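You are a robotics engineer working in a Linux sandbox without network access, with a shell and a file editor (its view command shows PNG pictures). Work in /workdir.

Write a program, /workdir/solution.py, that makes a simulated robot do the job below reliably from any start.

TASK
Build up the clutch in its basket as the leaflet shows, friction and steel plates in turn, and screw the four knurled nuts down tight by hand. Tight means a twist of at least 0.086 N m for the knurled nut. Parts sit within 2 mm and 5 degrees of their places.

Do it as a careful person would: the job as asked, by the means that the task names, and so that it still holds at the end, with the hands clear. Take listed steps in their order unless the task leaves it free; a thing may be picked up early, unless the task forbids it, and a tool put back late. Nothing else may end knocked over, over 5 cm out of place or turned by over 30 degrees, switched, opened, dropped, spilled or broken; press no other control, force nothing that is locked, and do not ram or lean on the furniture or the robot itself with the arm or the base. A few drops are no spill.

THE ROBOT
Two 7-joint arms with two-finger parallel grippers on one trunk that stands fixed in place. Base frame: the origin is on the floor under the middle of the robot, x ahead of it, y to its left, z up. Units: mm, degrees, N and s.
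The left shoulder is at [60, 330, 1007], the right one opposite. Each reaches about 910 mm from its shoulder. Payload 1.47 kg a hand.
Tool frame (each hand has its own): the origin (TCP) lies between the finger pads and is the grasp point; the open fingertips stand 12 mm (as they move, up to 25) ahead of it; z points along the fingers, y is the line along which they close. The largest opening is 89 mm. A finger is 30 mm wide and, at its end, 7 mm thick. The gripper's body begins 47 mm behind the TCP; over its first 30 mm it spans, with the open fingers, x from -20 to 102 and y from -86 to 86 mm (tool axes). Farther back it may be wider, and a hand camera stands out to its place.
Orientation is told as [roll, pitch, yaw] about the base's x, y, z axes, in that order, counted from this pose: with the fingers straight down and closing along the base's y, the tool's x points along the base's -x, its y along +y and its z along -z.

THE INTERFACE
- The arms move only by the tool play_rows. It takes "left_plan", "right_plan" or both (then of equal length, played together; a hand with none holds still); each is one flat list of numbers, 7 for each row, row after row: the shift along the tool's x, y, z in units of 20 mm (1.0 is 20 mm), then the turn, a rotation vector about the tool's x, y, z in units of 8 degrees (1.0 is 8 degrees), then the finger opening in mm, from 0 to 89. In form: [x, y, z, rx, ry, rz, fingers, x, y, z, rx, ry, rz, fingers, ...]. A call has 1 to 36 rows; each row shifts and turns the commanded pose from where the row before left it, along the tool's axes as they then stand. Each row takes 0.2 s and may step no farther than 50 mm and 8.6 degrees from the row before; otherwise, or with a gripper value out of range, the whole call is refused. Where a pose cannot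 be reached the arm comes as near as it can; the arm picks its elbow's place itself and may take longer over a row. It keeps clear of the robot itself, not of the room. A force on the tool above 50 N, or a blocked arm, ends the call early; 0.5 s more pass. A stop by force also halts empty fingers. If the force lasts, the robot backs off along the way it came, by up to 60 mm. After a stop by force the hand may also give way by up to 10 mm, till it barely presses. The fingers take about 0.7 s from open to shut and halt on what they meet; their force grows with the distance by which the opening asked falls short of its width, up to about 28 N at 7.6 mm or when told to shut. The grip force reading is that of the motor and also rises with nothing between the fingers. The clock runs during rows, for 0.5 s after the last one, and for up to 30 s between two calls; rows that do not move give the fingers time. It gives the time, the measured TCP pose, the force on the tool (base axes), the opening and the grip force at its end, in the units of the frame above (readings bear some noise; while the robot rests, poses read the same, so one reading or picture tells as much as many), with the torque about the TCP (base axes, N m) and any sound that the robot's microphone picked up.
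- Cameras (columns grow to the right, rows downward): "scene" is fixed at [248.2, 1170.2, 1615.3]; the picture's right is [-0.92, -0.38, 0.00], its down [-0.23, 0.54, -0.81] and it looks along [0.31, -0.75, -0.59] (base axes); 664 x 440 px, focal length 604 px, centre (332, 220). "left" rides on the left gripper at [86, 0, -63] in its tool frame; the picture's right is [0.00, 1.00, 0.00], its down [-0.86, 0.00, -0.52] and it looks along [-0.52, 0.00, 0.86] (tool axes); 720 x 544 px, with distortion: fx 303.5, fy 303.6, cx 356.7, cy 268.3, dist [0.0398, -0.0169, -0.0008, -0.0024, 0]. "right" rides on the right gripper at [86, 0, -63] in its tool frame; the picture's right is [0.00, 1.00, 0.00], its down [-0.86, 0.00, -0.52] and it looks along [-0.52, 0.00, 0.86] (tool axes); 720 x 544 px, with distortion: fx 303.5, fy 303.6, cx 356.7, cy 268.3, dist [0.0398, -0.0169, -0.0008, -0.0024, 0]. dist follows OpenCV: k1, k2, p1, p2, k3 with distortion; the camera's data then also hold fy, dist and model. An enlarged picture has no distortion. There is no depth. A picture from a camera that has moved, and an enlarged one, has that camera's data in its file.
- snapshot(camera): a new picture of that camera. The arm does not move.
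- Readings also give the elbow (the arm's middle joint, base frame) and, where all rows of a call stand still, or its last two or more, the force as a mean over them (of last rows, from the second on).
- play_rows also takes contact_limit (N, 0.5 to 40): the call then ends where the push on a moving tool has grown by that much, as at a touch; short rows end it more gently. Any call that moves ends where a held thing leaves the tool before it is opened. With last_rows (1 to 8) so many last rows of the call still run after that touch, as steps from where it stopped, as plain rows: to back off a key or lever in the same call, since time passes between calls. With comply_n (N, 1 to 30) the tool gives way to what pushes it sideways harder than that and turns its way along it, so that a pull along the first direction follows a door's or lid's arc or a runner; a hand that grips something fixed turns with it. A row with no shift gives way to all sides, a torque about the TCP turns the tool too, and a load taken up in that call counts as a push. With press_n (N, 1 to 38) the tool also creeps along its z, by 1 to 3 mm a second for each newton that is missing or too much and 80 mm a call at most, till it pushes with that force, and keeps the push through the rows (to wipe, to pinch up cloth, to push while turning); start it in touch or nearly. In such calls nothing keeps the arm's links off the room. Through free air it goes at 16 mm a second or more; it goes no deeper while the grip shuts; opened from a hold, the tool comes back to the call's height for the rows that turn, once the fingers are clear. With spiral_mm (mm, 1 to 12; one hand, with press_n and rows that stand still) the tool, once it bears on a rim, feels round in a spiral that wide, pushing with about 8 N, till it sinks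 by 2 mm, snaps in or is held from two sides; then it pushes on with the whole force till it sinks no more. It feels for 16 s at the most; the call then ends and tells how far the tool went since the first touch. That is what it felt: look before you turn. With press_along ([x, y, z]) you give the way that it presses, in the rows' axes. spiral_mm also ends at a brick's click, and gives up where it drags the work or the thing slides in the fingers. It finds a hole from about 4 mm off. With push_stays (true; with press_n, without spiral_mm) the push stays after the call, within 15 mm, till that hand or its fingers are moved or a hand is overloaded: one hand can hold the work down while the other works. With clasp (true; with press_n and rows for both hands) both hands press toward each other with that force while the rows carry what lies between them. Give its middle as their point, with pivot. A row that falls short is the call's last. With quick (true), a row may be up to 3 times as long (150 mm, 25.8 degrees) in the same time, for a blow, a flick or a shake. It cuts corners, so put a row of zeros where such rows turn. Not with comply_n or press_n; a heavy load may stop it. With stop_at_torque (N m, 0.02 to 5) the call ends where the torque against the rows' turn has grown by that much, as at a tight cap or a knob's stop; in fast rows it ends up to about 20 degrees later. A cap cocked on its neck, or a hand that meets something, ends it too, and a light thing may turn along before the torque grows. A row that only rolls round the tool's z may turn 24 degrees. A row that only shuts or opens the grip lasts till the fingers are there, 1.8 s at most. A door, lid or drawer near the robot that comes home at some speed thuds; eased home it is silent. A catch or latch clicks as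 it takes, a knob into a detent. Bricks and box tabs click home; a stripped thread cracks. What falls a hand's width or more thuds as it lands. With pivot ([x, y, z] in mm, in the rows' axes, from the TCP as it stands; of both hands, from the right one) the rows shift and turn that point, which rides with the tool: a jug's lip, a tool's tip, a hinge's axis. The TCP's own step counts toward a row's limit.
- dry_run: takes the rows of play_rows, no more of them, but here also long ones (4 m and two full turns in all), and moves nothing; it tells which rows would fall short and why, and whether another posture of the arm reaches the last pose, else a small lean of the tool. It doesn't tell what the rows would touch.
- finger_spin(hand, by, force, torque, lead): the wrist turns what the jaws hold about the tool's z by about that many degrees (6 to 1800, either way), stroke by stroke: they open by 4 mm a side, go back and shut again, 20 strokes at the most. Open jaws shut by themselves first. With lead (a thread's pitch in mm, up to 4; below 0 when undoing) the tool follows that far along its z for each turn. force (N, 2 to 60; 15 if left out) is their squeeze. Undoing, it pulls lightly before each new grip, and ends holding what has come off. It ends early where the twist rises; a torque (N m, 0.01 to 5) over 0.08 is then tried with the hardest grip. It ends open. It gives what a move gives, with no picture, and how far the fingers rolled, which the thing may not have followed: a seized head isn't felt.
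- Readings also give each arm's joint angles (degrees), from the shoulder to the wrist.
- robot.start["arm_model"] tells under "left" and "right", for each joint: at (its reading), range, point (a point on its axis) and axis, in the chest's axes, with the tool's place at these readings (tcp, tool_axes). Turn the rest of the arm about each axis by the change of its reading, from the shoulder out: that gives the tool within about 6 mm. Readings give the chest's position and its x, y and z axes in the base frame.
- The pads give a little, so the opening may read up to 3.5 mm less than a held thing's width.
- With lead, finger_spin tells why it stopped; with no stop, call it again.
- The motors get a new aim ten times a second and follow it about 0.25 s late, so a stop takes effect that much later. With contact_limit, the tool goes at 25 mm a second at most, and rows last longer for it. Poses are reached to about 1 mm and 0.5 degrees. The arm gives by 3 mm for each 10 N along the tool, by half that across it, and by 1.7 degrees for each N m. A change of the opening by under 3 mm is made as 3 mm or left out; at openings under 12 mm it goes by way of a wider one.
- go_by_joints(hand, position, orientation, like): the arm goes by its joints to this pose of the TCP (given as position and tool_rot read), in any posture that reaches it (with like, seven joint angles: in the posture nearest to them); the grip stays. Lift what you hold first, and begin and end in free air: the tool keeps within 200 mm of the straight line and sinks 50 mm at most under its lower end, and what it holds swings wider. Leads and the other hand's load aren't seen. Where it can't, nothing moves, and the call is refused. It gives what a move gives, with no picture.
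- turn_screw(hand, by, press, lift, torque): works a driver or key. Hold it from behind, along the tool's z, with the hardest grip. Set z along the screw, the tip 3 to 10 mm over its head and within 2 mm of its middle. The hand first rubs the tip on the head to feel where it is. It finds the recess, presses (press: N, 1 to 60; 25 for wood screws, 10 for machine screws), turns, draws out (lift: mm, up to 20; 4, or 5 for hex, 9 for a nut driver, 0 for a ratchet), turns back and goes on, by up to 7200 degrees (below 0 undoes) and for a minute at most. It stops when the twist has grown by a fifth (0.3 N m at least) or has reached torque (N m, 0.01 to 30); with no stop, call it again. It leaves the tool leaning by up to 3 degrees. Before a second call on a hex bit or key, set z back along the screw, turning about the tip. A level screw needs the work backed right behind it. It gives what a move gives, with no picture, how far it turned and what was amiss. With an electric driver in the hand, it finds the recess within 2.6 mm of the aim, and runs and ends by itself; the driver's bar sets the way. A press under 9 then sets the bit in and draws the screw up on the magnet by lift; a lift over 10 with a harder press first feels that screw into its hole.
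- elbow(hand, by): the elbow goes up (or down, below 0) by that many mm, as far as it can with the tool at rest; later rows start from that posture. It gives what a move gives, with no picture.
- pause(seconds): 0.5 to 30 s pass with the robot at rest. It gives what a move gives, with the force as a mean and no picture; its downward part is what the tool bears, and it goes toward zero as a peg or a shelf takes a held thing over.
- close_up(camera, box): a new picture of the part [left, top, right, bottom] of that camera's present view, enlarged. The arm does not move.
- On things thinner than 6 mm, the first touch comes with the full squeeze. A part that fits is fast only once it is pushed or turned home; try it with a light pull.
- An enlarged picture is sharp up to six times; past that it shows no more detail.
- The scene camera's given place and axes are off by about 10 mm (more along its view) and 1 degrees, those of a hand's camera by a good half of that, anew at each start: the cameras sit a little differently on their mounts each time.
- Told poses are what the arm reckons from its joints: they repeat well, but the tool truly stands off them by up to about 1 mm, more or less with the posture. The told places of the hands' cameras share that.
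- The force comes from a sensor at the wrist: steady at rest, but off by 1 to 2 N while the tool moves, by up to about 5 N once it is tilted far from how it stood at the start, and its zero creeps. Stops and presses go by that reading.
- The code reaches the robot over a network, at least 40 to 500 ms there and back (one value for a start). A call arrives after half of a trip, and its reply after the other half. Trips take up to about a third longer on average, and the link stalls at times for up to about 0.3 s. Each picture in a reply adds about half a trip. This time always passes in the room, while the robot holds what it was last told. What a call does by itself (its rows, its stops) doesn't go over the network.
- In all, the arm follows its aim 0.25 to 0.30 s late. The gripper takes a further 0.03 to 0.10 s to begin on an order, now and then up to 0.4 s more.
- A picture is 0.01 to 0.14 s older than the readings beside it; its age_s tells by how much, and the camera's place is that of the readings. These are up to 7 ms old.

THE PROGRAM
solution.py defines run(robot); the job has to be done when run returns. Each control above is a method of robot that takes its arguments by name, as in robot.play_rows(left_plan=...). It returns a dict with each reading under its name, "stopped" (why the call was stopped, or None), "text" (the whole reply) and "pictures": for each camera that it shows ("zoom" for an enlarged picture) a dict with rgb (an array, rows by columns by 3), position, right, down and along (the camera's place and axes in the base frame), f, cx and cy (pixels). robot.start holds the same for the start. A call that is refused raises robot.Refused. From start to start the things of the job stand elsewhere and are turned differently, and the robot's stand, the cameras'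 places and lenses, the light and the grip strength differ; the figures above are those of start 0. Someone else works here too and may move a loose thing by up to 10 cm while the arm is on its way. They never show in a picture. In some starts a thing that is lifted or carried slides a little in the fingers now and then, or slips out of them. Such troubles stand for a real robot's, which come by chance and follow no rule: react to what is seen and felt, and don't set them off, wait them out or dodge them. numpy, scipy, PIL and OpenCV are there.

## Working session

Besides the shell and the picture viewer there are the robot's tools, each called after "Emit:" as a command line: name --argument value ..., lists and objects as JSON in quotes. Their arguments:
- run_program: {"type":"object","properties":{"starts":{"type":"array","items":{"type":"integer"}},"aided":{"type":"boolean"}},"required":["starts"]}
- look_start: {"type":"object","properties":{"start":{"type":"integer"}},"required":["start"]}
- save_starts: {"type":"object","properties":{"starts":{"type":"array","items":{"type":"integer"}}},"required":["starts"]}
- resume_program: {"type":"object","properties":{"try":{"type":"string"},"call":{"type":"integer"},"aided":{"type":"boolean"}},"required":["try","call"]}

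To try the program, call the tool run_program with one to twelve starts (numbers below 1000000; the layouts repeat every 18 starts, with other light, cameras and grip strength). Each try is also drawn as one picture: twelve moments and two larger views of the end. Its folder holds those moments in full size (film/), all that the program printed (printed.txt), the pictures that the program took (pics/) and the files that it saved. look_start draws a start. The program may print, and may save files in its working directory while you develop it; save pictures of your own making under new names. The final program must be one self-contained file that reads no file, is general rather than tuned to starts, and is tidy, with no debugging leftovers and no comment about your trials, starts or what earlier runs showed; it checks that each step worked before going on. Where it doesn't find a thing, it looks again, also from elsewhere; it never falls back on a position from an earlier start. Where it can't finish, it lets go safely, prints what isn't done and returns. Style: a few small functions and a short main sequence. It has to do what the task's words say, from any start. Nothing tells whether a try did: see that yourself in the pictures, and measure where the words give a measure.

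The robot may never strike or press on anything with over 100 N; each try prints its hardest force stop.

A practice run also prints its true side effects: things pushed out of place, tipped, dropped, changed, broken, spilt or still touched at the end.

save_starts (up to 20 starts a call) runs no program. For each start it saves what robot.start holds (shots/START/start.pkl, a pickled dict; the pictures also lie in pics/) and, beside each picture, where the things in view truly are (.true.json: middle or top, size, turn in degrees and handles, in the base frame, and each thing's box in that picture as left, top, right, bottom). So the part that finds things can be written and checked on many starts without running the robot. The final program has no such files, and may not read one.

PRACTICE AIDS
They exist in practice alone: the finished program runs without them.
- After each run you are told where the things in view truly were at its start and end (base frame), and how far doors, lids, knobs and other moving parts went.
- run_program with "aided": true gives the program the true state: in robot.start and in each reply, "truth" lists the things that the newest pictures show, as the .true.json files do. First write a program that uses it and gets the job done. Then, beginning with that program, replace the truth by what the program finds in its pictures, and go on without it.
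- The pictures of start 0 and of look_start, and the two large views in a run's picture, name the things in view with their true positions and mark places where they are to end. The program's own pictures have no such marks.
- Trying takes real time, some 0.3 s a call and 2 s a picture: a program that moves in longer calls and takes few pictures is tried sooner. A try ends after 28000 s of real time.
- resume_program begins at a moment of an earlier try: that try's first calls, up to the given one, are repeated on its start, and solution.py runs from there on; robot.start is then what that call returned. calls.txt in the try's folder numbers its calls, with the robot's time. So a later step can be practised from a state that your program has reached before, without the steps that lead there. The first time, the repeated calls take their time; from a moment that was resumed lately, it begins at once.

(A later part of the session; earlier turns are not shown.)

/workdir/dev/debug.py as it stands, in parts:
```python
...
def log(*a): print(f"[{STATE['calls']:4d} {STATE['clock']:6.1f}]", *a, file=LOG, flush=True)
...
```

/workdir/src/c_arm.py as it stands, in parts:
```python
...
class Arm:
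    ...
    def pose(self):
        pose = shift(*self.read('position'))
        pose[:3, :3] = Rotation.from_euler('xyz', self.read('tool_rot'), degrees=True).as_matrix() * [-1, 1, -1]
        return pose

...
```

Emit:
run_program --starts '[28,29,30,31,32,33,34,35,36,37,38,39]'

```text
start 28: the program ran to its end; ended at 669 s after 386 calls; force stops 0; side effects: none; picture: runs/031_start28/film.png
truly, at the start (base frame, mm): clutch hub middle [634.0, 212.0, 769.0], turned -75.0 degrees; friction plate middle [621.0, 365.0, 751.0], turned -64.0 degrees; steel plate middle [639.0, -55.0, 750.0], turned -95.0 degrees; friction plate middle [613.0, 505.0, 751.0], turned -64.0 degrees; steel plate middle [610.0, -192.0, 750.0], turned -81.0 degrees; friction plate middle [765.0, 374.0, 751.0], turned -64.0 degrees; steel plate middle [780.0, -85.0, 750.0], turned -67.0 degrees; friction plate middle [757.0, 514.0, 751.0], turned -64.0 degrees; pressure plate middle [751.0, -222.0, 760.0], turned -92.0 degrees; clutch lifter middle [625.0, 77.0, 755.0], turned -90.0 degrees; clutch spring middle [625.0, 37.0, 770.0], turned -90.0 degrees; clutch spring middle [669.0, 117.0, 770.0], turned -90.0 degrees; clutch spring middle [669.0, 77.0, 770.0], turned -90.0 degrees; clutch spring middle [669.0, 37.0, 770.0], turned -90.0 degrees; knurled nut middle [581.0, 118.0, 765.0], turned 180.0 degrees; knurled nut middle [581.0, 78.0, 765.0], turned 180.0 degrees
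truly, at the end (base frame, mm): clutch hub middle [785.0, 160.0, 805.0], turned -90.0 degrees; friction plate middle [785.0, 160.0, 782.0], turned -45.0 degrees; steel plate middle [785.0, 160.0, 784.0], turned -90.0 degrees; friction plate middle [785.0, 160.0, 787.0], turned -45.0 degrees; steel plate middle [785.0, 160.0, 789.0], turned -60.0 degrees; friction plate middle [785.0, 160.0, 792.0], turned -45.0 degrees; steel plate middle [785.0, 160.0, 795.0], turned -61.0 degrees; friction plate middle [785.0, 160.0, 797.0], turned -45.0 degrees; pressure plate middle [786.0, 159.0, 810.0], turned -90.0 degrees; clutch lifter middle [785.0, 160.0, 795.0], turned -90.0 degrees; clutch spring middle [768.0, 143.0, 816.0], turned -94.0 degrees; clutch spring middle [802.0, 141.0, 816.0], turned -94.0 degrees; clutch spring middle [768.0, 177.0, 816.0], turned -90.0 degrees; clutch spring middle [803.0, 178.0, 816.0], turned -90.0 degrees; knurled nut middle [581.0, 118.0, 765.0], turned 180.0 degrees; knurled nut middle [581.0, 78.0, 765.0], turned 180.0 degrees
Trying again: the fingers did not close on the spring.
stopped before nut 1

start 29: the program ran to its end; ended at 560 s after 364 calls; force stops 0; side effects: none; picture: runs/031_start29/film.png
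truly, at the start (base frame, mm): clutch hub middle [617.0, 226.0, 769.0], turned -79.0 degrees; friction plate middle [610.0, 372.0, 751.0], turned -66.0 degrees; steel plate middle [655.0, -66.0, 750.0], turned -95.0 degrees; friction plate middle [607.0, 512.0, 751.0], turned -66.0 degrees; steel plate middle [625.0, -203.0, 750.0], turned -81.0 degrees; friction plate middle [754.0, 376.0, 751.0], turned -66.0 degrees; steel plate middle [796.0, -96.0, 750.0], turned -67.0 degrees; friction plate middle [751.0, 515.0, 751.0], turned -66.0 degrees; pressure plate middle [766.0, -233.0, 760.0], turned -92.0 degrees; clutch lifter middle [634.0, 75.0, 755.0], turned -91.0 degrees; clutch spring middle [634.0, 35.0, 770.0], turned -91.0 degrees; clutch spring middle [679.0, 114.0, 770.0], turned -91.0 degrees; clutch spring middle [678.0, 74.0, 770.0], turned -91.0 degrees; clutch spring middle [678.0, 34.0, 770.0], turned -91.0 degrees; knurled nut middle [591.0, 116.0, 765.0], turned 179.0 degrees; knurled nut middle [590.0, 76.0, 765.0], turned 179.0 degrees
truly, at the end (base frame, mm): clutch hub middle [785.0, 160.0, 805.0], turned -90.0 degrees; friction plate middle [785.0, 160.0, 782.0], turned -45.0 degrees; steel plate middle [785.0, 160.0, 784.0], turned -90.0 degrees; friction plate middle [785.0, 160.0, 787.0], turned -45.0 degrees; steel plate middle [785.0, 160.0, 789.0], turned -60.0 degrees; friction plate middle [785.0, 160.0, 792.0], turned -45.0 degrees; steel plate middle [785.0, 160.0, 795.0], turned -60.0 degrees; friction plate middle [785.0, 160.0, 797.0], turned -45.0 degrees; pressure plate middle [786.0, 160.0, 810.0], turned -90.0 degrees; clutch lifter middle [785.0, 160.0, 795.0], turned -94.0 degrees; clutch spring middle [803.0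, 142.0, 816.0], turned -93.0 degrees; clutch spring middle [768.0, 177.0, 816.0], turned -90.0 degrees; clutch spring middle [802.0, 178.0, 816.0], turned -90.0 degrees; clutch spring middle [768.0, 143.0, 816.0], turned -94.0 degrees; knurled nut middle [591.0, 116.0, 765.0], turned 179.0 degrees; knurled nut middle [590.0, 76.0, 765.0], turned 179.0 degrees
stopped before nut 1

start 30: the program ran to its end; ended at 561 s after 371 calls; force stops 0; side effects: none; picture: runs/031_start30/film.png
truly, at the start (base frame, mm): clutch hub middle [615.0, 223.0, 769.0], turned -70.0 degrees; friction plate middle [615.0, 368.0, 751.0], turned -74.0 degrees; steel plate middle [619.0, -69.0, 750.0], turned -90.0 degrees; friction plate middle [629.0, 508.0, 751.0], turned -74.0 degrees; steel plate middle [602.0, -208.0, 750.0], turned -76.0 degrees; friction plate middle [758.0, 353.0, 751.0], turned -74.0 degrees; steel plate middle [762.0, -87.0, 750.0], turned -62.0 degrees; friction plate middle [773.0, 492.0, 751.0], turned -74.0 degrees; pressure plate middle [745.0, -226.0, 760.0], turned -87.0 degrees; clutch lifter middle [594.0, 79.0, 755.0], turned -90.0 degrees; clutch spring middle [594.0, 39.0, 770.0], turned -90.0 degrees; clutch spring middle [638.0, 119.0, 770.0], turned -90.0 degrees; clutch spring middle [638.0, 79.0, 770.0], turned -90.0 degrees; clutch spring middle [638.0, 39.0, 770.0], turned -90.0 degrees; knurled nut middle [550.0, 119.0, 765.0], turned -180.0 degrees; knurled nut middle [550.0, 79.0, 765.0], turned -180.0 degrees
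truly, at the end (base frame, mm): clutch hub middle [785.0, 159.0, 805.0], turned -90.0 degrees; friction plate middle [785.0, 159.0, 782.0], turned -45.0 degrees; steel plate middle [785.0, 159.0, 784.0], turned -90.0 degrees; friction plate middle [785.0, 159.0, 787.0], turned -90.0 degrees; steel plate middle [785.0, 160.0, 789.0], turned -60.0 degrees; friction plate middle [784.0, 159.0, 792.0], turned -45.0 degrees; steel plate middle [785.0, 159.0, 795.0], turned -60.0 degrees; friction plate middle [785.0, 160.0, 797.0], turned -45.0 degrees; pressure plate middle [785.0, 159.0, 810.0], turned -90.0 degrees; clutch lifter middle [785.0, 159.0, 795.0], turned -90.0 degrees; clutch spring middle [803.0, 142.0, 816.0], turned -90.0 degrees; clutch spring middle [767.0, 177.0, 816.0], turned -90.0 degrees; clutch spring middle [802.0, 177.0, 816.0], turned -90.0 degrees; clutch spring middle [768.0, 142.0, 816.0], turned -94.0 degrees; knurled nut middle [550.0, 120.0, 765.0], turned 180.0 degrees; knurled nut middle [550.0, 80.0, 765.0], turned 180.0 degrees
Trying again: the left arm was stopped on its way.
stopped before nut 1

start 31: the program ran to its end; ended at 635 s after 425 calls; force stops 0; side effects: none; picture: runs/031_start31/film.png
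truly, at the start (base frame, mm): clutch hub middle [615.0, 223.0, 769.0], turned -70.0 degrees; friction plate middle [617.0, 368.0, 751.0], turned -71.0 degrees; steel plate middle [608.0, -86.0, 750.0], turned -75.0 degrees; friction plate middle [626.0, 508.0, 751.0], turned -71.0 degrees; steel plate middle [627.0, -224.0, 750.0], turned -61.0 degrees; friction plate middle [761.0, 359.0, 751.0], turned -71.0 degrees; steel plate middle [751.0, -67.0, 750.0], turned -47.0 degrees; friction plate middle [770.0, 499.0, 751.0], turned -71.0 degrees; pressure plate middle [770.0, -205.0, 760.0], turned -72.0 degrees; clutch lifter middle [592.0, 88.0, 755.0], turned -90.0 degrees; clutch spring middle [592.0, 48.0, 770.0], turned -90.0 degrees; clutch spring middle [637.0, 127.0, 770.0], turned -90.0 degrees; clutch spring middle [636.0, 87.0, 770.0], turned -90.0 degrees; clutch spring middle [636.0, 47.0, 770.0], turned -90.0 degrees; knurled nut middle [549.0, 128.0, 765.0], turned 180.0 degrees; knurled nut middle [548.0, 88.0, 765.0], turned 180.0 degrees
truly, at the end (base frame, mm): clutch hub middle [785.0, 160.0, 805.0], turned -90.0 degrees; friction plate middle [785.0, 160.0, 782.0], turned -90.0 degrees; steel plate middle [785.0, 160.0, 784.0], turned -90.0 degrees; friction plate middle [785.0, 160.0, 787.0], turned -90.0 degrees; steel plate middle [785.0, 160.0, 789.0], turned -60.0 degrees; friction plate middle [785.0, 160.0, 792.0], turned -90.0 degrees; steel plate middle [785.0, 159.0, 795.0], turned -60.0 degrees; friction plate middle [785.0, 160.0, 797.0], turned -90.0 degrees; pressure plate middle [785.0, 159.0, 810.0], turned -90.0 degrees; clutch lifter middle [785.0, 160.0, 795.0], turned -91.0 degrees; clutch spring middle [802.0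, 141.0, 816.0], turned -94.0 degrees; clutch spring middle [768.0, 176.0, 816.0], turned -91.0 degrees; clutch spring middle [803.0, 176.0, 816.0], turned -90.0 degrees; clutch spring middle [767.0, 141.0, 816.0], turned -93.0 degrees; knurled nut middle [548.0, 128.0, 765.0], turned 180.0 degrees; knurled nut middle [547.0, 88.0, 765.0], turned 180.0 degrees
Trying again: the hub is no longer held as it was taken.
Trying again: the spring is no longer held as it was taken.
Trying again: the spring is no longer held as it was taken.
Trying again: the left arm was stopped on its way.
stopped before nut 1

start 32: the program ran to its end; ended at 396 s after 159 calls; force stops 0; side effects: none; picture: runs/031_start32/film.png
truly, at the start (base frame, mm): clutch hub middle [631.0, 213.0, 769.0], turned -77.0 degrees; friction plate middle [624.0, 365.0, 751.0], turned -66.0 degrees; steel plate middle [602.0, -83.0, 750.0], turned -75.0 degrees; friction plate middle [620.0, 505.0, 751.0], turned -66.0 degrees; steel plate middle [621.0, -222.0, 750.0], turned -61.0 degrees; friction plate middle [768.0, 369.0, 751.0], turned -66.0 degrees; steel plate middle [744.0, -63.0, 750.0], turned -47.0 degrees; friction plate middle [764.0, 509.0, 751.0], turned -66.0 degrees; pressure plate middle [764.0, -202.0, 760.0], turned -72.0 degrees; clutch lifter middle [587.0, 78.0, 755.0], turned -88.0 degrees; clutch spring middle [589.0, 38.0, 770.0], turned -88.0 degrees; clutch spring middle [630.0, 119.0, 770.0], turned -88.0 degrees; clutch spring middle [631.0, 79.0, 770.0], turned -88.0 degrees; clutch spring middle [633.0, 39.0, 770.0], turned -88.0 degrees; knurled nut middle [542.0, 116.0, 765.0], turned -178.0 degrees; knurled nut middle [543.0,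 76.0, 765.0], turned -178.0 degrees
truly, at the end (base frame, mm): clutch hub middle [784.0, 161.0, 828.0], turned -90.0 degrees; friction plate middle [624.0, 365.0, 751.0], turned -66.0 degrees; steel plate middle [602.0, -83.0, 750.0], turned -75.0 degrees; friction plate middle [620.0, 505.0, 751.0], turned -66.0 degrees; steel plate middle [621.0, -222.0, 750.0], turned -61.0 degrees; friction plate middle [768.0, 369.0, 751.0], turned -66.0 degrees; steel plate middle [744.0, -63.0, 750.0], turned -47.0 degrees; friction plate middle [764.0, 509.0, 751.0], turned -66.0 degrees; pressure plate middle [764.0, -202.0, 760.0], turned -72.0 degrees; clutch lifter middle [587.0, 78.0, 755.0], turned -88.0 degrees; clutch spring middle [589.0, 38.0, 770.0], turned -88.0 degrees; clutch spring middle [630.0, 119.0, 770.0], turned -88.0 degrees; clutch spring middle [631.0, 79.0, 770.0], turned -88.0 degrees; clutch spring middle [633.0, 39.0, 770.0], turned -88.0 degrees; knurled nut middle [542.0, 116.0, 765.0], turned -178.0 degrees; knurled nut middle [543.0, 76.0, 765.0], turned -178.0 degrees
Trying again: no hub was found.
Trying again: no hub was found.
Trying again: no hub was found.
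Not done: the hub and all after it, because the hub could not be seated.

start 33: the program ran to its end; ended at 556 s after 357 calls; force stops 0; side effects: none; picture: runs/031_start33/film.png
truly, at the start (base frame, mm): clutch hub middle [626.0, 222.0, 769.0], turned -84.0 degrees; friction plate middle [624.0, 368.0, 751.0], turned -69.0 degrees; steel plate middle [640.0, -56.0, 750.0], turned -91.0 degrees; friction plate middle [628.0, 508.0, 751.0], turned -69.0 degrees; steel plate middle [620.0, -194.0, 750.0], turned -77.0 degrees; friction plate middle [768.0, 364.0, 751.0], turned -69.0 degrees; steel plate middle [783.0, -76.0, 750.0], turned -63.0 degrees; friction plate middle [772.0, 504.0, 751.0], turned -69.0 degrees; pressure plate middle [763.0, -215.0, 760.0], turned -88.0 degrees; clutch lifter middle [609.0, 80.0, 755.0], turned -93.0 degrees; clutch spring middle [607.0, 40.0, 770.0], turned -93.0 degrees; clutch spring middle [655.0, 118.0, 770.0], turned -93.0 degrees; clutch spring middle [653.0, 78.0, 770.0], turned -93.0 degrees; clutch spring middle [651.0, 38.0, 770.0], turned -93.0 degrees; knurled nut middle [567.0, 122.0, 765.0], turned 177.0 degrees; knurled nut middle [565.0, 82.0, 765.0], turned 177.0 degrees
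truly, at the end (base frame, mm): clutch hub middle [785.0, 160.0, 805.0], turned -90.0 degrees; friction plate middle [785.0, 160.0, 782.0], turned -90.0 degrees; steel plate middle [785.0, 160.0, 784.0], turned -90.0 degrees; friction plate middle [785.0, 160.0, 787.0], turned -90.0 degrees; steel plate middle [785.0, 159.0, 789.0], turned -59.0 degrees; friction plate middle [785.0, 160.0, 792.0], turned -90.0 degrees; steel plate middle [785.0, 160.0, 795.0], turned -60.0 degrees; friction plate middle [785.0, 160.0, 797.0], turned -90.0 degrees; pressure plate middle [785.0, 160.0, 810.0], turned -90.0 degrees; clutch lifter middle [785.0, 160.0, 795.0], turned -93.0 degrees; clutch spring middle [802.0, 142.0, 816.0], turned -93.0 degrees; clutch spring middle [768.0, 178.0, 816.0], turned -91.0 degrees; clutch spring middle [803.0, 177.0, 816.0], turned -91.0 degrees; clutch spring middle [767.0, 142.0, 816.0], turned -94.0 degrees; knurled nut middle [567.0, 122.0, 765.0], turned 177.0 degrees; knurled nut middle [565.0, 82.0, 765.0], turned 177.0 degrees
stopped before nut 1

start 34: the program ran to its end; ended at 557 s after 371 calls; force stops 0; side effects: none; picture: runs/031_start34/film.png
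truly, at the start (base frame, mm): clutch hub middle [615.0, 223.0, 769.0], turned -70.0 degrees; friction plate middle [604.0, 365.0, 751.0], turned -66.0 degrees; steel plate middle [679.0, -52.0, 750.0], turned -100.0 degrees; friction plate middle [601.0, 505.0, 751.0], turned -66.0 degrees; steel plate middle [639.0, -186.0, 750.0], turned -86.0 degrees; friction plate middle [748.0, 368.0, 751.0], turned -66.0 degrees; steel plate middle [817.0, -94.0, 750.0], turned -72.0 degrees; friction plate middle [745.0, 508.0, 751.0], turned -66.0 degrees; pressure plate middle [776.0, -228.0, 760.0], turned -97.0 degrees; clutch lifter middle [615.0, 88.0, 755.0], turned -90.0 degrees; clutch spring middle [615.0, 48.0, 770.0], turned -90.0 degrees; clutch spring middle [659.0, 128.0, 770.0], turned -90.0 degrees; clutch spring middle [659.0, 88.0, 770.0], turned -90.0 degrees; clutch spring middle [659.0, 48.0, 770.0], turned -90.0 degrees; knurled nut middle [571.0, 128.0, 765.0], turned 180.0 degrees; knurled nut middle [571.0, 88.0, 765.0], turned 180.0 degrees
truly, at the end (base frame, mm): clutch hub middle [785.0, 159.0, 805.0], turned -90.0 degrees; friction plate middle [785.0, 159.0, 782.0], turned -45.0 degrees; steel plate middle [785.0, 160.0, 784.0], turned -88.0 degrees; friction plate middle [785.0, 159.0, 787.0], turned -45.0 degrees; steel plate middle [785.0, 160.0, 789.0], turned -61.0 degrees; friction plate middle [785.0, 160.0, 792.0], turned -45.0 degrees; steel plate middle [785.0, 159.0, 795.0], turned -60.0 degrees; friction plate middle [785.0, 159.0, 797.0], turned -45.0 degrees; pressure plate middle [784.0, 160.0, 810.0], turned -90.0 degrees; clutch lifter middle [785.0, 159.0, 795.0], turned -89.0 degrees; clutch spring middle [804.0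, 142.0, 816.0], turned -93.0 degrees; clutch spring middle [767.0, 177.0, 816.0], turned -92.0 degrees; clutch spring middle [802.0, 177.0, 816.0], turned -90.0 degrees; clutch spring middle [767.0, 141.0, 816.0], turned -94.0 degrees; knurled nut middle [570.0, 128.0, 765.0], turned 180.0 degrees; knurled nut middle [570.0, 88.0, 765.0], turned 180.0 degrees
Trying again: the left arm was stopped on its way.
stopped before nut 1

start 35: the program ran to its end; ended at 633 s after 353 calls; force stops 0; side effects: none; picture: runs/031_start35/film.png
truly, at the start (base frame, mm): clutch hub middle [640.0, 225.0, 769.0], turned -85.0 degrees; friction plate middle [621.0, 369.0, 751.0], turned -67.0 degrees; steel plate middle [591.0, -73.0, 750.0], turned -83.0 degrees; friction plate middle [621.0, 509.0, 751.0], turned -67.0 degrees; steel plate middle [591.0, -213.0, 750.0], turned -69.0 degrees; friction plate middle [765.0, 370.0, 751.0], turned -67.0 degrees; steel plate middle [735.0, -73.0, 750.0], turned -55.0 degrees; friction plate middle [765.0, 510.0, 751.0], turned -67.0 degrees; pressure plate middle [735.0, -213.0, 760.0], turned -80.0 degrees; clutch lifter middle [612.0, 78.0, 755.0], turned -89.0 degrees; clutch spring middle [613.0, 38.0, 770.0], turned -89.0 degrees; clutch spring middle [655.0, 119.0, 770.0], turned -89.0 degrees; clutch spring middle [656.0, 79.0, 770.0], turned -89.0 degrees; clutch spring middle [657.0, 39.0, 770.0], turned -89.0 degrees; knurled nut middle [567.0, 118.0, 765.0], turned -179.0 degrees; knurled nut middle [568.0, 78.0, 765.0], turned -179.0 degrees
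truly, at the end (base frame, mm): clutch hub middle [785.0, 160.0, 805.0], turned -90.0 degrees; friction plate middle [785.0, 160.0, 782.0], turned -45.0 degrees; steel plate middle [785.0, 160.0, 784.0], turned -90.0 degrees; friction plate middle [785.0, 160.0, 787.0], turned -45.0 degrees; steel plate middle [786.0, 160.0, 789.0], turned -59.0 degrees; friction plate middle [786.0, 160.0, 792.0], turned -45.0 degrees; steel plate middle [786.0, 160.0, 795.0], turned -60.0 degrees; friction plate middle [785.0, 159.0, 797.0], turned -45.0 degrees; pressure plate middle [785.0, 160.0, 810.0], turned -90.0 degrees; clutch lifter middle [785.0, 160.0, 795.0], turned -86.0 degrees; clutch spring middle [803.0, 142.0, 816.0], turned -94.0 degrees; clutch spring middle [767.0, 177.0, 816.0], turned -90.0 degrees; clutch spring middle [803.0, 177.0, 816.0], turned -91.0 degrees; clutch spring middle [767.0, 142.0, 816.0], turned -95.0 degrees; knurled nut middle [567.0, 118.0, 765.0], turned -179.0 degrees; knurled nut middle [568.0, 78.0, 765.0], turned -179.0 degrees
stopped before nut 1

start 36: the program ran to its end; ended at 630 s after 360 calls; force stops 0; side effects: none; picture: runs/031_start36/film.png
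truly, at the start (base frame, mm): clutch hub middle [611.0, 217.0, 769.0], turned -83.0 degrees; friction plate middle [602.0, 371.0, 751.0], turned -72.0 degrees; steel plate middle [618.0, -57.0, 750.0], turned -90.0 degrees; friction plate middle [612.0, 510.0, 751.0], turned -72.0 degrees; steel plate middle [602.0, -196.0, 750.0], turned -76.0 degrees; friction plate middle [745.0, 360.0, 751.0], turned -72.0 degrees; steel plate middle [761.0, -74.0, 750.0], turned -62.0 degrees; friction plate middle [756.0, 500.0, 751.0], turned -72.0 degrees; pressure plate middle [745.0, -213.0, 760.0], turned -87.0 degrees; clutch lifter middle [653.0, 83.0, 755.0], turned -88.0 degrees; clutch spring middle [654.0, 43.0, 770.0], turned -88.0 degrees; clutch spring middle [695.0, 124.0, 770.0], turned -88.0 degrees; clutch spring middle [697.0, 84.0, 770.0], turned -88.0 degrees; clutch spring middle [698.0, 44.0, 770.0], turned -88.0 degrees; knurled nut middle [607.0, 121.0, 765.0], turned -178.0 degrees; knurled nut middle [609.0, 81.0, 765.0], turned -178.0 degrees
truly, at the end (base frame, mm): clutch hub middle [785.0, 159.0, 805.0], turned -90.0 degrees; friction plate middle [785.0, 160.0, 782.0], turned -90.0 degrees; steel plate middle [785.0, 160.0, 784.0], turned -90.0 degrees; friction plate middle [785.0, 160.0, 787.0], turned -90.0 degrees; steel plate middle [785.0, 160.0, 789.0], turned -60.0 degrees; friction plate middle [785.0, 160.0, 792.0], turned -90.0 degrees; steel plate middle [785.0, 159.0, 795.0], turned -61.0 degrees; friction plate middle [785.0, 160.0, 797.0], turned -90.0 degrees; pressure plate middle [785.0, 159.0, 810.0], turned -91.0 degrees; clutch lifter middle [785.0, 160.0, 795.0], turned -88.0 degrees; clutch spring middle [802.0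, 142.0, 816.0], turned -91.0 degrees; clutch spring middle [767.0, 177.0, 816.0], turned -91.0 degrees; clutch spring middle [802.0, 177.0, 816.0], turned -90.0 degrees; clutch spring middle [768.0, 141.0, 816.0], turned -93.0 degrees; knurled nut middle [607.0, 121.0, 765.0], turned -178.0 degrees; knurled nut middle [609.0, 81.0, 765.0], turned -178.0 degrees
stopped before nut 1

start 37: the program ran to its end; ended at 724 s after 357 calls; force stops 0; side effects: none; picture: runs/031_start37/film.png
truly, at the start (base frame, mm): clutch hub middle [610.0, 224.0, 769.0], turned -74.0 degrees; friction plate middle [618.0, 362.0, 751.0], turned -68.0 degrees; steel plate middle [684.0, -59.0, 750.0], turned -102.0 degrees; friction plate middle [618.0, 502.0, 751.0], turned -68.0 degrees; steel plate middle [639.0, -192.0, 750.0], turned -88.0 degrees; friction plate middle [762.0, 362.0, 751.0], turned -68.0 degrees; steel plate middle [820.0, -105.0, 750.0], turned -74.0 degrees; friction plate middle [762.0, 502.0, 751.0], turned -68.0 degrees; pressure plate middle [776.0, -238.0, 760.0], turned -99.0 degrees; clutch lifter middle [638.0, 80.0, 755.0], turned -85.0 degrees; clutch spring middle [642.0, 40.0, 770.0], turned -85.0 degrees; clutch spring middle [678.0, 124.0, 770.0], turned -85.0 degrees; clutch spring middle [682.0, 84.0, 770.0], turned -85.0 degrees; clutch spring middle [686.0, 45.0, 770.0], turned -85.0 degrees; knurled nut middle [590.0, 116.0, 765.0], turned -175.0 degrees; knurled nut middle [594.0, 76.0, 765.0], turned -175.0 degrees
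truly, at the end (base frame, mm): clutch hub middle [785.0, 160.0, 805.0], turned -90.0 degrees; friction plate middle [785.0, 160.0, 782.0], turned -90.0 degrees; steel plate middle [785.0, 160.0, 784.0], turned -90.0 degrees; friction plate middle [785.0, 160.0, 787.0], turned -45.0 degrees; steel plate middle [785.0, 160.0, 789.0], turned -60.0 degrees; friction plate middle [785.0, 160.0, 792.0], turned -90.0 degrees; steel plate middle [785.0, 160.0, 795.0], turned -60.0 degrees; friction plate middle [785.0, 160.0, 797.0], turned -45.0 degrees; pressure plate middle [776.0, -238.0, 760.0], turned -99.0 degrees; clutch lifter middle [657.0, 89.0, 766.0], turned -60.0 degrees; clutch spring middle [642.0, 40.0, 770.0], turned -84.0 degrees; clutch spring middle [678.0, 124.0, 770.0], turned -84.0 degrees; clutch spring middle [682.0, 84.0, 770.0], turned -84.0 degrees; clutch spring middle [686.0, 45.0, 770.0], turned -84.0 degrees; knurled nut middle [591.0, 116.0, 765.0], turned -174.0 degrees; knurled nut middle [594.0, 76.0, 765.0], turned -174.0 degrees
Trying again: the left arm was stopped on its way.
Trying again: no lifter was found.
Trying again: no lifter was found.
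Trying again: no lifter was found.
Not done: the lifter and all after it, because the lifter could not be seated.

start 38: the program ran to its end; ended at 756 s after 396 calls; force stops 0; side effects: none; picture: runs/031_start38/film.png
truly, at the start (base frame, mm): clutch hub middle [608.0, 218.0, 769.0], turned -72.0 degrees; friction plate middle [618.0, 362.0, 751.0], turned -68.0 degrees; steel plate middle [644.0, -65.0, 750.0], turned -88.0 degrees; friction plate middle [618.0, 502.0, 751.0], turned -68.0 degrees; steel plate middle [632.0, -205.0, 750.0], turned -74.0 degrees; friction plate middle [762.0, 362.0, 751.0], turned -68.0 degrees; steel plate middle [788.0, -78.0, 750.0], turned -60.0 degrees; friction plate middle [762.0, 502.0, 751.0], turned -68.0 degrees; pressure plate middle [775.0, -218.0, 760.0], turned -85.0 degrees; clutch lifter middle [607.0, 71.0, 755.0], turned -90.0 degrees; clutch spring middle [607.0, 31.0, 770.0], turned -90.0 degrees; clutch spring middle [651.0, 111.0, 770.0], turned -90.0 degrees; clutch spring middle [651.0, 71.0, 770.0], turned -90.0 degrees; clutch spring middle [651.0, 31.0, 770.0], turned -90.0 degrees; knurled nut middle [563.0, 111.0, 765.0], turned -180.0 degrees; knurled nut middle [563.0, 71.0, 765.0], turned -180.0 degrees
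truly, at the end (base frame, mm): clutch hub middle [785.0, 160.0, 805.0], turned -90.0 degrees; friction plate middle [785.0, 160.0, 782.0], turned -45.0 degrees; steel plate middle [785.0, 159.0, 784.0], turned -91.0 degrees; friction plate middle [785.0, 160.0, 787.0], turned -45.0 degrees; steel plate middle [786.0, 160.0, 789.0], turned -60.0 degrees; friction plate middle [785.0, 160.0, 792.0], turned -45.0 degrees; friction plate middle [785.0, 159.0, 797.0], turned -45.0 degrees; pressure plate middle [785.0, 160.0, 810.0], turned -90.0 degrees; clutch lifter middle [785.0, 160.0, 795.0], turned -90.0 degrees; clutch spring middle [803.0, 140.0, 816.0], turned -90.0 degrees; clutch spring middle [768.0, 176.0, 816.0], turned -90.0 degrees; clutch spring middle [768.0, 142.0, 816.0], turned -92.0 degrees; clutch spring middle [805.0, 177.0, 816.0], turned -90.0 degrees; knurled nut middle [563.0, 111.0, 765.0], turned 180.0 degrees; knurled nut middle [563.0, 71.0, 765.0], turned 180.0 degrees; knurled nut middle [563.0, 31.0, 765.0], turned 180.0 degrees
Trying again: the fingers did not close on the spring.
stopped before nut 1

start 39: the program ran to its end; ended at 569 s after 379 calls; force stops 0; side effects: none; picture: runs/031_start39/film.png
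truly, at the start (base frame, mm): clutch hub middle [604.0, 206.0, 769.0], turned -68.0 degrees; friction plate middle [612.0, 371.0, 751.0], turned -66.0 degrees; steel plate middle [656.0, -77.0, 750.0], turned -92.0 degrees; friction plate middle [609.0, 511.0, 751.0], turned -66.0 degrees; steel plate middle [634.0, -215.0, 750.0], turned -78.0 degrees; friction plate middle [756.0, 374.0, 751.0], turned -66.0 degrees; steel plate middle [798.0, -99.0, 750.0], turned -64.0 degrees; friction plate middle [753.0, 514.0, 751.0], turned -66.0 degrees; pressure plate middle [776.0, -237.0, 760.0], turned -89.0 degrees; clutch lifter middle [652.0, 64.0, 755.0], turned -87.0 degrees; clutch spring middle [654.0, 25.0, 770.0], turned -87.0 degrees; clutch spring middle [694.0, 107.0, 770.0], turned -87.0 degrees; clutch spring middle [696.0, 67.0, 770.0], turned -87.0 degrees; clutch spring middle [698.0, 27.0, 770.0], turned -87.0 degrees; knurled nut middle [606.0, 102.0, 765.0], turned -177.0 degrees; knurled nut middle [608.0, 62.0, 765.0], turned -177.0 degrees
truly, at the end (base frame, mm): clutch hub middle [785.0, 160.0, 805.0], turned -90.0 degrees; friction plate middle [785.0, 160.0, 782.0], turned -45.0 degrees; steel plate middle [785.0, 160.0, 784.0], turned -89.0 degrees; friction plate middle [785.0, 160.0, 787.0], turned -45.0 degrees; steel plate middle [785.0, 160.0, 789.0], turned -59.0 degrees; friction plate middle [785.0, 160.0, 792.0], turned -45.0 degrees; steel plate middle [785.0, 160.0, 795.0], turned -59.0 degrees; friction plate middle [785.0, 160.0, 797.0], turned -45.0 degrees; pressure plate middle [785.0, 161.0, 810.0], turned -90.0 degrees; clutch lifter middle [785.0, 160.0, 795.0], turned -78.0 degrees; clutch spring middle [682.0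, 52.0, 770.0], turned -89.0 degrees; clutch spring middle [802.0, 142.0, 816.0], turned -99.0 degrees; clutch spring middle [698.0, 66.0, 770.0], turned -87.0 degrees; clutch spring middle [699.0, 27.0, 770.0], turned -87.0 degrees; knurled nut middle [608.0, 102.0, 765.0], turned -177.0 degrees; knurled nut middle [609.0, 62.0, 765.0], turned -177.0 degrees
Trying again: the fingers did not close on the lifter.
Trying again: the fingers did not close on the lifter.
Trying again: the left arm was stopped on its way.
Trying again: the fingers met something above the spring.
Trying again: the fingers met something above the spring.
Trying again: the fingers met something above the spring.
Trying again: the fingers met something above the spring.
Not done: spring 2 and all after it, because the spring could not be seated.
```

```bash
cd /workdir; cat > dev/tr.sh <<'EOF'
#!/bin/bash
# usage: tr.sh run before after [max]
grep -v '\[\]$' runs/$1/log.txt | grep -v 'spot v[0-9]* [a-z ]* \[\[' | sed -e 's/array(//g; s/  */ /g; s/; the commanded pose.*//; s/the force on the tool changed by as much as was asked/touch/' | grep -B$2 -A$3 'TROUBLE' | cut -c1-${5:-190} | head -${4:-40}
EOF
chmod +x dev/tr.sh; for s in 30 34; do echo "=== $s"; dev/tr.sh 031_start$s 4 8; done; echo == 31; dev/tr.sh 031_start31 4 6 60
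```

```text
=== 30
[ 278 440.0] l settle [1.0] -> None [586.5 41.3 832.7 -14. 16. ] err [-0.02 -0.11 -0.01] F [-0.2 -0.2 0.4] w 21.8 0.1
[ 279 442.5] l lower [34.1] -> -0.1 [586.4 41.1 798.5 -14. 15.9] err [-0.14 -0.34 -0.09] F [0. 0. 0.4] w 21.8 0.1
[ 281 444.7] l jaws [0.0] -> 14.4 [586.6 40.7 795.7 -14. 16. ] err [ 0.01 -0.92 0.03] F [-0.1 0.1 0.4] w 14.4 22.2
[ 283 447.1] STOP stopped in row 3 (left hand): the held thing left the tool
[ 283 447.1] !! TROUBLE the left arm was stopped on its way
[ 284 448.7] l jaws [20.5] -> 19.9 [586.6 41.2 889.7 -14. 16. ] err [ 0.01 -0.43 0.09] F [-0.2 -0.4 0.3] w 19.9 0.1
[ 287 452.3] spot v72 spring [] off [0.41, 0.41]
[ 289 454.2] spot v73 spring [] off [0.43, 0.41]
[ 291 456.7] spot v74 spring [] off [0.41, 0.39]
[ 293 459.4] spot v75 spring [[590.52, 40.03, 757.18, 0. , 0. ])] off [-2.56 0.07 -0. ] [0.7, 0.4, 0.25]
[ 294 461.6] l settle [1.0] -> None [583.3 42.1 832.8 -13.9 15.9] err [-0.3 0.16 0.05] F [-0.2 0. 0.5] w 22.6 0.1
[ 295 464.0] l lower [34.1] -> -0.1 [583.6 41.9 798.6 -13.9 15.9] err [ 0.04 -0.01 -0.03] F [-0.1 -0.2 0.6] w 22.6 0.1
[ 297 466.4] l jaws [0.0] -> 14.4 [583.9 41.7 795.5 -14.4 15.9] err [-0.06 -0.01 -0.13] F [0. 0. 0.5] w 14.4 22.1
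=== 34
[ 50 89.2] l lower [33.0] -> 0.2 [613.2 223. 796.2 -25. 12. ] err [-0.44 0.13 0.23] F [ 0.1 0.1 -0.3] w 75.2 0.0
[ 52 91.6] l jaws [0.0] -> 56.0 [613.4 222.8 792.9 -25.2 12. ] err [0.12 0.09 0.05] F [ 0.8 0.4 -0.1] w 56.0 20.9
[ 54 94.5] STOP stopped in row 4 (left hand): the held thing left the tool
[ 54 94.5] TEXT heard: thud
[ 54 94.5] !! TROUBLE the left arm was stopped on its way
[ 55 96.3] l jaws [62.0] -> 62.0 [613.6 222.7 904.2 -25.2 12.1] err [ 0.27 0.02 -0.92] F [ 0. 0.4 -0.1] w 62.0 0.1
[ 58 99.5] spot v22 hub [] off [0.15]
[ 60 101.5] spot v23 hub [] off [0.15]
[ 62 104.1] spot v24 hub [] off [0.15]
[ 64 106.5] spot v25 hub [[614.31, 220.65, 740.11, 20.15, 0. ]), [614.31, 220.65, 740.13, 20.15, 0. ])] off [-0.77 -1.27 0.1 ] [0.82, 0.82]
[ 65 109.0] l settle [1.0] -> None [612.9 221. 828.8 -24.8 12.1] err [-0.02 -0.1 -0.04] F [ 0.1 0.4 -0.1] w 75.2 0.1
[ 66 111.4] l lower [33.0] -> 0.2 [613.1 221.2 796. -24.8 12.1] err [0.16 0.07 0.18] F [-0.1 0.4 0. ] w 75.2 0.0
[ 68 113.8] l jaws [0.0] -> 56.0 [613.4 221.3 793.1 -24.8 12.2] err [0.42 0.08 0.15] F [ 0.4 0.4 -0.3] w 56.0 21.1
== 31
[ 48 82.2] spot v21 hub [[614.55, 222.21, 739.29, 20. , 0. ]), [614.55, 222.21, 739.29, 20. , 0. ])] off [-0.33 0.01 -0.47] [0.84, 0.84]
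[ 49 84.7] l settle [1.0] -> None [612.8 222.9 827.9 -24.9 11.8] err [-0.18 0.05 -0.1 ] F [-0.1 0.2 0.2] w 75.1 0.0
[ 50 87.1] l lower [33.0] -> 0.1 [613. 223.5 795.1 -24.9 11.8] err [0.02 0.65 0.11] F [ 0.4 -0.3 0.1] w 75.1 0.1
[ 52 89.5] l jaws [0.0] -> 55.9 [613.2 222.9 791.9 -24.9 11.8] err [ 0.01 0.04 -0.27] F [0. 0.1 1.1] w 55.9 27.8
[ 56 94.8] !! TROUBLE the hub is no longer held as it was taken
[ 56 94.8] in_hand FAILED 22 [0.18, 0.16, 0.17, 0.18, 0.16, 0.16] w 55.1 
[ 57 97.9] l settle [1.0] -> None [612.9 223. 832.8 -25.3 11.9] err [-0.14 0.09 0.01] F [ 0.1 0. -2.2] w 55.1 26.5
[ 58 99.8] STOP stopped in row 7 (left hand): touch
[ 58 99.8] l lower [37.7] -> 15.9 [612.8 222.6 811. -25.3 11.8] err [-0.24 -0.36 -0.16] F [ 0.4 0.2 -1.9] w 55.1 26.5
[ 59 101.2] l jaws [62.0] -> 61.9 [613.4 222.6 811. -24.8 11.8] err [ 0.36 -0.36 -0.16] F [ 0.4 0.1 -0.4] w 61.9 0.0
[ 62 104.8] spot v23 hub [] off [0.15]
--
[ 332 504.2] spot v87 spring [[634.71, 86.69, 757.82, 0. , 0. ]), [634.45, 86.49, 739.82, -0. , 0. ])] off [-1.5 -0.35 0. ] [0.56, 0.41, 0.29]
[ 333 506.4] l settle [1.0] -> None [628. 88.1 833.1 -11.6 16. ] err [-0.05 0.02 -0.1 ] F [0.6 0.5 0.1] w 23.7 0.0
[ 334 508.9] l lower [34.1] -> -0.2 [628.2 87.7 798.9 -11.6 16. ] err [ 0.15 -0.35 -0.18] F [0.7 0.4 0.4] w 23.7 0.0
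[ 336 511.1] l jaws [0.0] -> 14.3 [628.2 87.6 797. -11.6 16. ] err [ 0.08 -0.43 0.71] F [0.6 0.3 0.3] w 14.3 27.6
[ 340 515.9] !! TROUBLE the spring is no longer held as it was taken
[ 340 515.9] in_hand FAILED 88 [0.17, 0.27, 0.27] w 14.3 
[ 341 518.6] l settle [1.0] -> None [628.2 87.4 833.4 -11.6 16. ] err [ 0.04 -0.25 0.02] F [0.4 0.3 0.1] w 14.3 28.3
[ 342 521.0] l lower [34.1] -> 0.2 [628.7 87.6 799.4 -11.6 16. ] err [ 0.54 -0.02 0.14] F [0.5 0.3 0.4] w 14.3 28.0
[ 344 524.2] l jaws [20.5] -> 20.8 [628.4 87.5 796.1 -11.6 16.1] err [ 0.25 -0.53 -0.22] F [0.7 0.2 0.4] w 20.8 0.0
[ 347 528.0] spot v89 spring [] off [0.49, 0.4]
[ 349 529.9] spot v90 spring [] off [0.49, 0.39]
--
[ 372 560.3] spot v97 spring [[634.76, 46.54, 757.82, 0. , 0. ]), [634.59, 46.39, 739.82, 0. , 0. ])] off [-2.11 -2. 0. ] [0.7, 0.41, 0.33]
[ 373 562.4] l settle [1.0] -> None [628.1 48. 833.1 -14.9 15.9] err [-0.05 -0.11 -0.1 ] F [0.8 0. 0.1] w 23.7 0.1
[ 374 564.9] l lower [34.1] -> -0.3 [628.2 47.9 798.8 -14.9 15.9] err [ 0.08 -0.19 -0.28] F [0.8 0.2 0.3] w 23.7 0.1
[ 376 567.0] l jaws [0.0] -> 14.8 [628.5 47.9 796.7 -14.9 16. ] err [ 0.27 -0.36 0.41] F [0.9 0.2 0.3] w 14.8 28.3
[ 380 571.8] !! TROUBLE the spring is no longer held as it was taken
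[ 380 571.8] in_hand FAILED 98 [0.21, 0.26, 0.23] w 14.3 
[ 381 574.5] l settle [1.0] -> None [627.9 48. 833.4 -15.1 16. ] err [-0.16 -0.1 0.01] F [0.8 0.4 0.3] w 14.3 27.8
[ 382 576.9] l lower [34.1] -> 0.0 [628.2 48. 799.3 -15.1 16. ] err [ 0.13 -0.09 0.03] F [ 0.6 0.1 -0.1] w 14.8 27.4
[ 384 580.2] l jaws [20.5] -> 20.8 [628. 48.1 795.8 -15.1 16.1] err [-0.24 -0.15 -0.49] F [0.5 0.3 0.4] w 20.8 0.0
[ 387 584.0] spot v99 spring [] off [0.49, 0.4]
[ 389 585.9] spot v100 spring [] off [0.49, 0.4]
--
[ 394 594.0] l settle [1.0] -> None [628. 47.8 833. -14.9 16. ] err [ 0.1 0.08 -0.12] F [0.6 0. 0.3] w 23.7 0.0
[ 395 596.5] l lower [34.1] -> 0.6 [627.9 47.2 799.6 -14.9 16. ] err [-0. -0.52 0.6 ] F [0.5 0.3 0.4] w 23.7 0.0
[ 397 598.9] l jaws [0.0] -> 14.3 [627.8 46.9 796.8 -14.9 16. ] err [ 0.07 -0.76 0.55] F [0.7 0. 0. ] w 14.3 27.7
[ 399 601.3] STOP stopped in row 3 (left hand): the held thing left the tool
[ 399 601.3] !! TROUBLE the left arm was stopped on its way
[ 400 602.7] l jaws [20.5] -> 20.0 [627.1 48.3 889. -14.9 16. ] err [-0.64 0.64 -1.2 ] F [ 0.9 0.1 -0.4] w 20.0 0.1
[ 403 606.1] spot v103 spring [] off [0.43, 0.4]
[ 405 608.0] spot v104 spring [] off [0.4, 0.4]
[ 407 610.5] spot v105 spring [] off [0.49, 0.4]
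[ 409 613.1] spot v106 spring [[639.08, 42.09, 757.82, 0. , 0. ])] off [ 4.85 -3.82 -0. ] [0.63, 0.34, 0.06]
[ 410 615.2] l settle [1.0] -> None [632.7 43.9 833.1 -14.9 15.8] err [ 0.04 0.03 -0.09] F [ 0.5 -0.1 -0.2] w 22.9 0.0
```

```bash
cd /workdir; echo == 32; sed -n 44,66p runs/031_start32/log.txt | sed -e 's/array(//g; s/  */ /g' | cut -c1-200; echo == 37; dev/tr.sh 031_start37 4 5 14; echo == 39; dev/tr.sh 031_start39 4 5 60
```

```text
== 32
[ 44 72.1] == the hub real 142
[ 46 80.7] spot v20 basket [[783.78, 160.48, 776.73, 0.22, 0. ]), [783.78, 160.48, 776.73, 0.22, 0. ])] off [ 0.04 -0.62 -0.13] [0.82, 0.82]
[ 48 83.5] spot v21 hub [[629.46, 214.31, 739.35, 13.1 , 0. ]), [629.46, 214.31, 739.35, 13.1 , 0. ])] off [-1.23 0.51 -0.43] [0.8, 0.8]
[ 49 86.2] l settle [1.0] -> None [628.5 215.9 828.5 -31.8 11.9] err [0.12 0.33 0.12] F [0.2 0.1 0.1] w 75.1 0.0
[ 50 88.6] l lower [33.0] -> 0.4 [628.5 215.6 795.8 -31.8 11.9] err [0.08 0.01 0.43] F [-0.2 0. 0.3] w 75.1 0.1
[ 52 91.2] l jaws [0.0] -> 55.9 [628.2 214.5 792.8 -31.8 11.9] err [-0.01 -0.64 0.59] F [0. 0.2 0.3] w 55.9 27.3
[ 56 96.0] in_hand v22 hub [783.12 160.43 852.01 0.21 0.42] moved(tool) [-1.06 0.41 0.03 0.3 0.03] [0.63, 0.63, 0.62, 0.63, 0.63, 0.62] w 55.9 
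[ 58 99.2] l settle [0.5] -> None [783.5 160.6 865.6 -44.7 12.2] err [ 0.06 -0.01 0.08] F [ 0.1 0. -1.9] w 55.9 27.6
[ 59 99.2] in_hand v23 hub [784.22 160.15 812.32 0.19 0.22] moved(tool) [ 0.48 -0. -0.32 0.21 -0.06] [0.63, 0.62, 0.63, 0.63, 0.63, 0.43] w 55.9 
[ 60 101.2] STOP stopped in row 5 (left hand): the force on the tool changed by as much as was asked; the commanded pose now lies on the row's line, as far along as th
[ 60 101.2] l lower [38.0, 6.0] -> 26.4 [783. 161.3 853.9 -44.7 12.1] err [-0.47 0.67 -0.22] F [-1. 1.1 -1.7] w 55.9 27.4
[ 61 102.5] l jaws [66.0] -> 66.5 [783.2 160.5 855.1 -44.7 12.1] err [-0.27 -0.13 0.98] F [0. 0.1 0.2] w 66.5 0.1
[ 64 106.2] spot v24 hub [] off [0.22, 0.19]
[ 66 108.2] spot v25 hub [] off [0.25, 0.2]
[ 68 111.0] spot v26 hub [] off [0.23, 0.17]
[ 71 115.8] spot v27 basket []
[ 71 115.8] spot v27 hub []
[ 71 115.8] spot v27 friction plate []
[ 71 115.8] spot v27 steel plate [[746, -63, 749], [604, -83, 749], [623, -221, 750]]
[ 71 115.8] spot v27 pressure plate [[765, -202, 750]]
[ 71 115.8] spot v27 spring [[634, 40, 758], [590, 38, 758]]
[ 71 115.8] spot v27 nut [[546, 37, 758], [700, -359, 758]]
[ 71 115.8] spot v27 lifter [[734, -313, 742], [639, -313, 742]]
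== 37
[ 219 371.6] l settle [1.0] -> None [628. 91.4 831.9 -45. 8.1] err [-0.08 0.06 0.09] F [-0.2 0.4 0. ] w 24.4 0.1
[ 220 374.5] l lower [43.1] -> -0.5 [627.4 91.3 788.2 -45. 8.1] err [-0.71 -0.01 -0.49] F [-0.2 0.6 0.1] w 24.4 0.1
[ 222 377.1] l jaws [0.0] -> 15.8 [627.7 91.1 785.4 -45. 8.1] err [-0.52 -0.24 -0.06] F [-0.4 0.4 0.4] w 15.8 27.5
[ 224 380.0] STOP stopped in row 4 (left hand): the held thing left the tool
[ 224 380.0] !! TROUBLE the left arm was stopped on its way
[ 225 381.5] l jaws [22.0] -> 22.1 [628.2 91.9 894.8 -45. 8.1] err [-0.05 0.58 -0.34] F [-0.4 0.3 0.1] w 22.1 0.0
[ 228 385.1] spot v60 lifter [] off [0.32, 0.24]
[ 230 387.3] spot v61 lifter [] off [0.41, 0.19]
[ 232 390.1] spot v62 lifter [] off [0.3, 0.22]
[ 234 392.9] spot v63 lifter [] off [0.13, 0.09]
--
[ 250 430.9] spot v70 lifter [] off [0.92, 0.92, 0.85]
[ 260 464.3] spot v74 lifter [] off [0.52, 0.43, 0.17]
[ 270 495.7] spot v78 lifter [] off [0.83, 0.8, 0.72]
== 39
[ 218 340.4] spot v59 lifter [[651.49, 64.98, 741.53, 0. , 0. ]), [651.49, 65. , 739.23, -0. , 0. ])] off [-0.78 0.78 -0. ] [0.69, 0.6, 0.27]
[ 219 343.3] l settle [1.0] -> None [642.1 74.5 832. -44.7 8. ] err [ 0.16 -0.08 0.24] F [-0.6 0.2 -0.1] w 23.9 0.0
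[ 220 346.1] l lower [43.1] -> 0.7 [641.7 74.6 789.3 -44.6 8. ] err [-0.24 0.02 0.66] F [-0.5 0.2 0.1] w 23.9 0.1
[ 222 348.7] l jaws [0.0] -> 0.0 [642.3 74. 788.8 -44.7 8.2] err [ 0.58 -0.66 3.62] F [-1.3 0. 4.5] w 0.0 21.9
[ 222 348.7] !! TROUBLE the fingers did not close on the lifter
[ 223 350.5] l jaws [22.0] -> 22.0 [642.2 74. 788.9 -44.7 8.2] err [ 0.48 -0.66 3.72] F [-0.6 0.2 -0.1] w 22.0 0.0
[ 226 355.4] spot v60 lifter [] off [0.39, 0.32]
[ 228 357.3] spot v61 lifter [] off [0.33, 0.14]
[ 230 359.9] spot v62 lifter [] off [0.42, 0.31]
[ 232 362.4] spot v63 lifter [[651.97, 64.59, 741.52, 0. , 0. ]), [651.96, 64.59, 741.52, 0. , 0. ])] off [ 0.48 -0.39 -0. ] [0.69, 0.69, 0.6]
[ 233 365.3] l settle [1.0] -> None [641.8 74.6 831. -44.6 7.9] err [-0.13 0.11 -0.16] F [-0.3 0. 0.2] w 24.8 0.0
[ 234 368.1] l lower [43.1] -> 0.1 [641.4 74.3 788.1 -44.6 7.9] err [-0.5 -0.22 0.06] F [-0.7 0.3 0. ] w 24.8 0.1
[ 236 370.2] l jaws [0.0] -> 0.0 [642.7 74.6 788.7 -44.6 8.1] err [0.53 0.35 3.43] F [-1.6 0.8 5. ] w 0.0 22.2
[ 236 370.2] !! TROUBLE the fingers did not close on the lifter
[ 237 372.2] l jaws [22.0] -> 22.0 [642.5 74.6 788.8 -44.6 8.1] err [0.33 0.35 3.53] F [-0.6 0.3 -0.1] w 22.0 0.0
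[ 240 376.0] spot v64 lifter [] off [0.36, 0.28]
[ 242 377.9] spot v65 lifter [] off [0.35, 0.27]
[ 244 380.4] spot v66 lifter [] off [0.36, 0.23]
[ 246 383.1] spot v67 lifter [[652.57, 64.21, 741.52, 0. , 0. ]), [652.57, 64.23, 739.23, -0. , 0. ])] off [ 1.08 -0.78 -0. ] [0.69, 0.6, 0.26]
--
[ 304 471.8] l lower [34.1] -> -0.5 [648. 27.3 798.3 -14.1 15.9] err [ 0.27 0.33 -0.46] F [-0.5 0.2 -0.1] w 22.9 0.1
[ 306 474.2] l jaws [0.0] -> 14.9 [648.3 26.7 795.6 -14.1 16. ] err [ 0.63 -0.18 -0.02] F [-0.5 0.3 -0.4] w 14.9 28.2
[ 309 477.9] STOP stopped in row 4 (left hand): the held thing left the tool
[ 309 477.9] TEXT heard: thud
[ 309 477.9] !! TROUBLE the left arm was stopped on its way
[ 310 479.3] l jaws [20.5] -> 20.1 [712.4 77.5 889.6 -14.1 16. ] err [1.09 0.5 0.03] F [-0.5 0.2 -0.3] w 20.1 0.0
[ 313 482.3] spot v80 spring [] off [0.4, 0.4]
[ 315 484.2] spot v81 spring [] off [0.4, 0.38]
[ 317 486.7] spot v82 spring [] off [0.4, 0.26]
[ 319 489.2] spot v83 spring [] off [0.0, 0.0]
--
[ 340 514.4] spot v89 spring [[681.21, 51.27, 757.23, 0. , 0. ]), [696. , 66.91, 757.23, -0. , 0. ])] off [-15.26 -15.45 -0. ] [0.71, 0.58, 0.52]
[ 341 516.6] l settle [1.0] -> None [674.3 52.4 832.3 -12.1 16. ] err [-0.12 -0.1 -0.17] F [-0.7 0.1 -0.3] w 23.6 0.0
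[ 342 518.7] STOP stopped in row 8 (left hand): touch
[ 342 518.7] l lower [34.1] -> 4.6 [674.9 52.1 803. -12.1 16. ] err [ 0.52 -0.37 -0.22] F [-0.6 0.2 0.5] w 23.6 0.0
[ 342 518.7] !! TROUBLE the fingers met something above the spring
[ 344 521.1] spot v90 spring [] off [0.4, 0.4]
[ 346 523.0] spot v91 spring [] off [0.43, 0.41]
[ 348 525.5] spot v92 spring [] off [0.4, 0.39]
[ 350 527.9] spot v93 spring [[696.44, 66.52, 757.23, -0. , 0. ]), [681.26, 51.59, 757.23, 0. , 0. ])] off [15.24 15.25 0. ] [0.6, 0.49, 0.49]
[ 351 530.0] l settle [1.0] -> None [689.3 67.6 833. -12. 16. ] err [-0.23 -0.14 0.1 ] F [-0.3 0.2 -0.6] w 23.6 0.0
[ 352 532.2] STOP stopped in row 8 (left hand): touch
[ 352 532.2] l lower [34.1] -> 7.6 [690.5 66.4 806.4 -12. 16. ] err [ 0.98 -1.36 -0.2 ] F [-0.3 0.1 0.3] w 23.6 0.5
[ 352 532.2] !! TROUBLE the fingers met something above the spring
[ 354 534.5] spot v94 spring [] off [0.39, 0.24]
[ 356 536.5] spot v95 spring [] off [0.41, 0.4]
[ 358 539.0] spot v96 spring [] off [0.4, 0.39]
[ 360 541.3] spot v97 spring [[681.29, 51.59, 757.23, -0. , 0. ]), [696.77, 66.58, 757.23, -0. , 0. ])] off [-15.15 -14.93 -0. ] [0.66, 0.63, 0.61]
[ 361 543.4] l settle [1.0] -> None [674.6 52.5 832.8 -12.1 15.9] err [-0.05 -0.2 0.04] F [-0.3 0.3 -0.3] w 23.6 0.2
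[ 362 545.6] STOP stopped in row 8 (left hand): touch
[ 362 545.6] l lower [34.1] -> 4.1 [675.8 52.7 802.8 -12.1 16. ] err [ 1.13 -0.02 -0.25] F [-0.4 -0.1 0.3] w 23.6 0.0
[ 362 545.6] !! TROUBLE the fingers met something above the spring
[ 364 548.0] spot v98 spring [] off [0.41, 0.24]
[ 366 549.9] spot v99 spring [] off [0.41, 0.41]
[ 368 552.4] spot v100 spring [] off [0.4, 0.4]
[ 370 554.9] spot v101 spring [[696.98, 66.21, 757.22, -0. , 0. ]), [680.81, 52.12, 757.23, -0. , 0. ])] off [15.69 14.62 -0. ] [0.62, 0.54, 0.5]
[ 371 557.0] l settle [1.0] -> None [690.6 68. 832.6 -12.1 15.9] err [ 0.09 0.14 -0.05] F [-0.4 0.5 -0.3] w 23.6 0.0
[ 372 559.1] STOP stopped in row 7 (left hand): touch
[ 372 559.1] l lower [34.1] -> 8.6 [690.1 67.9 807.2 -12.1 15.9] err [-0.4 0.04 -0.13] F [-0.5 0.3 -0.5] w 23.6 0.1
[ 372 559.1] !! TROUBLE the fingers met something above the spring
```

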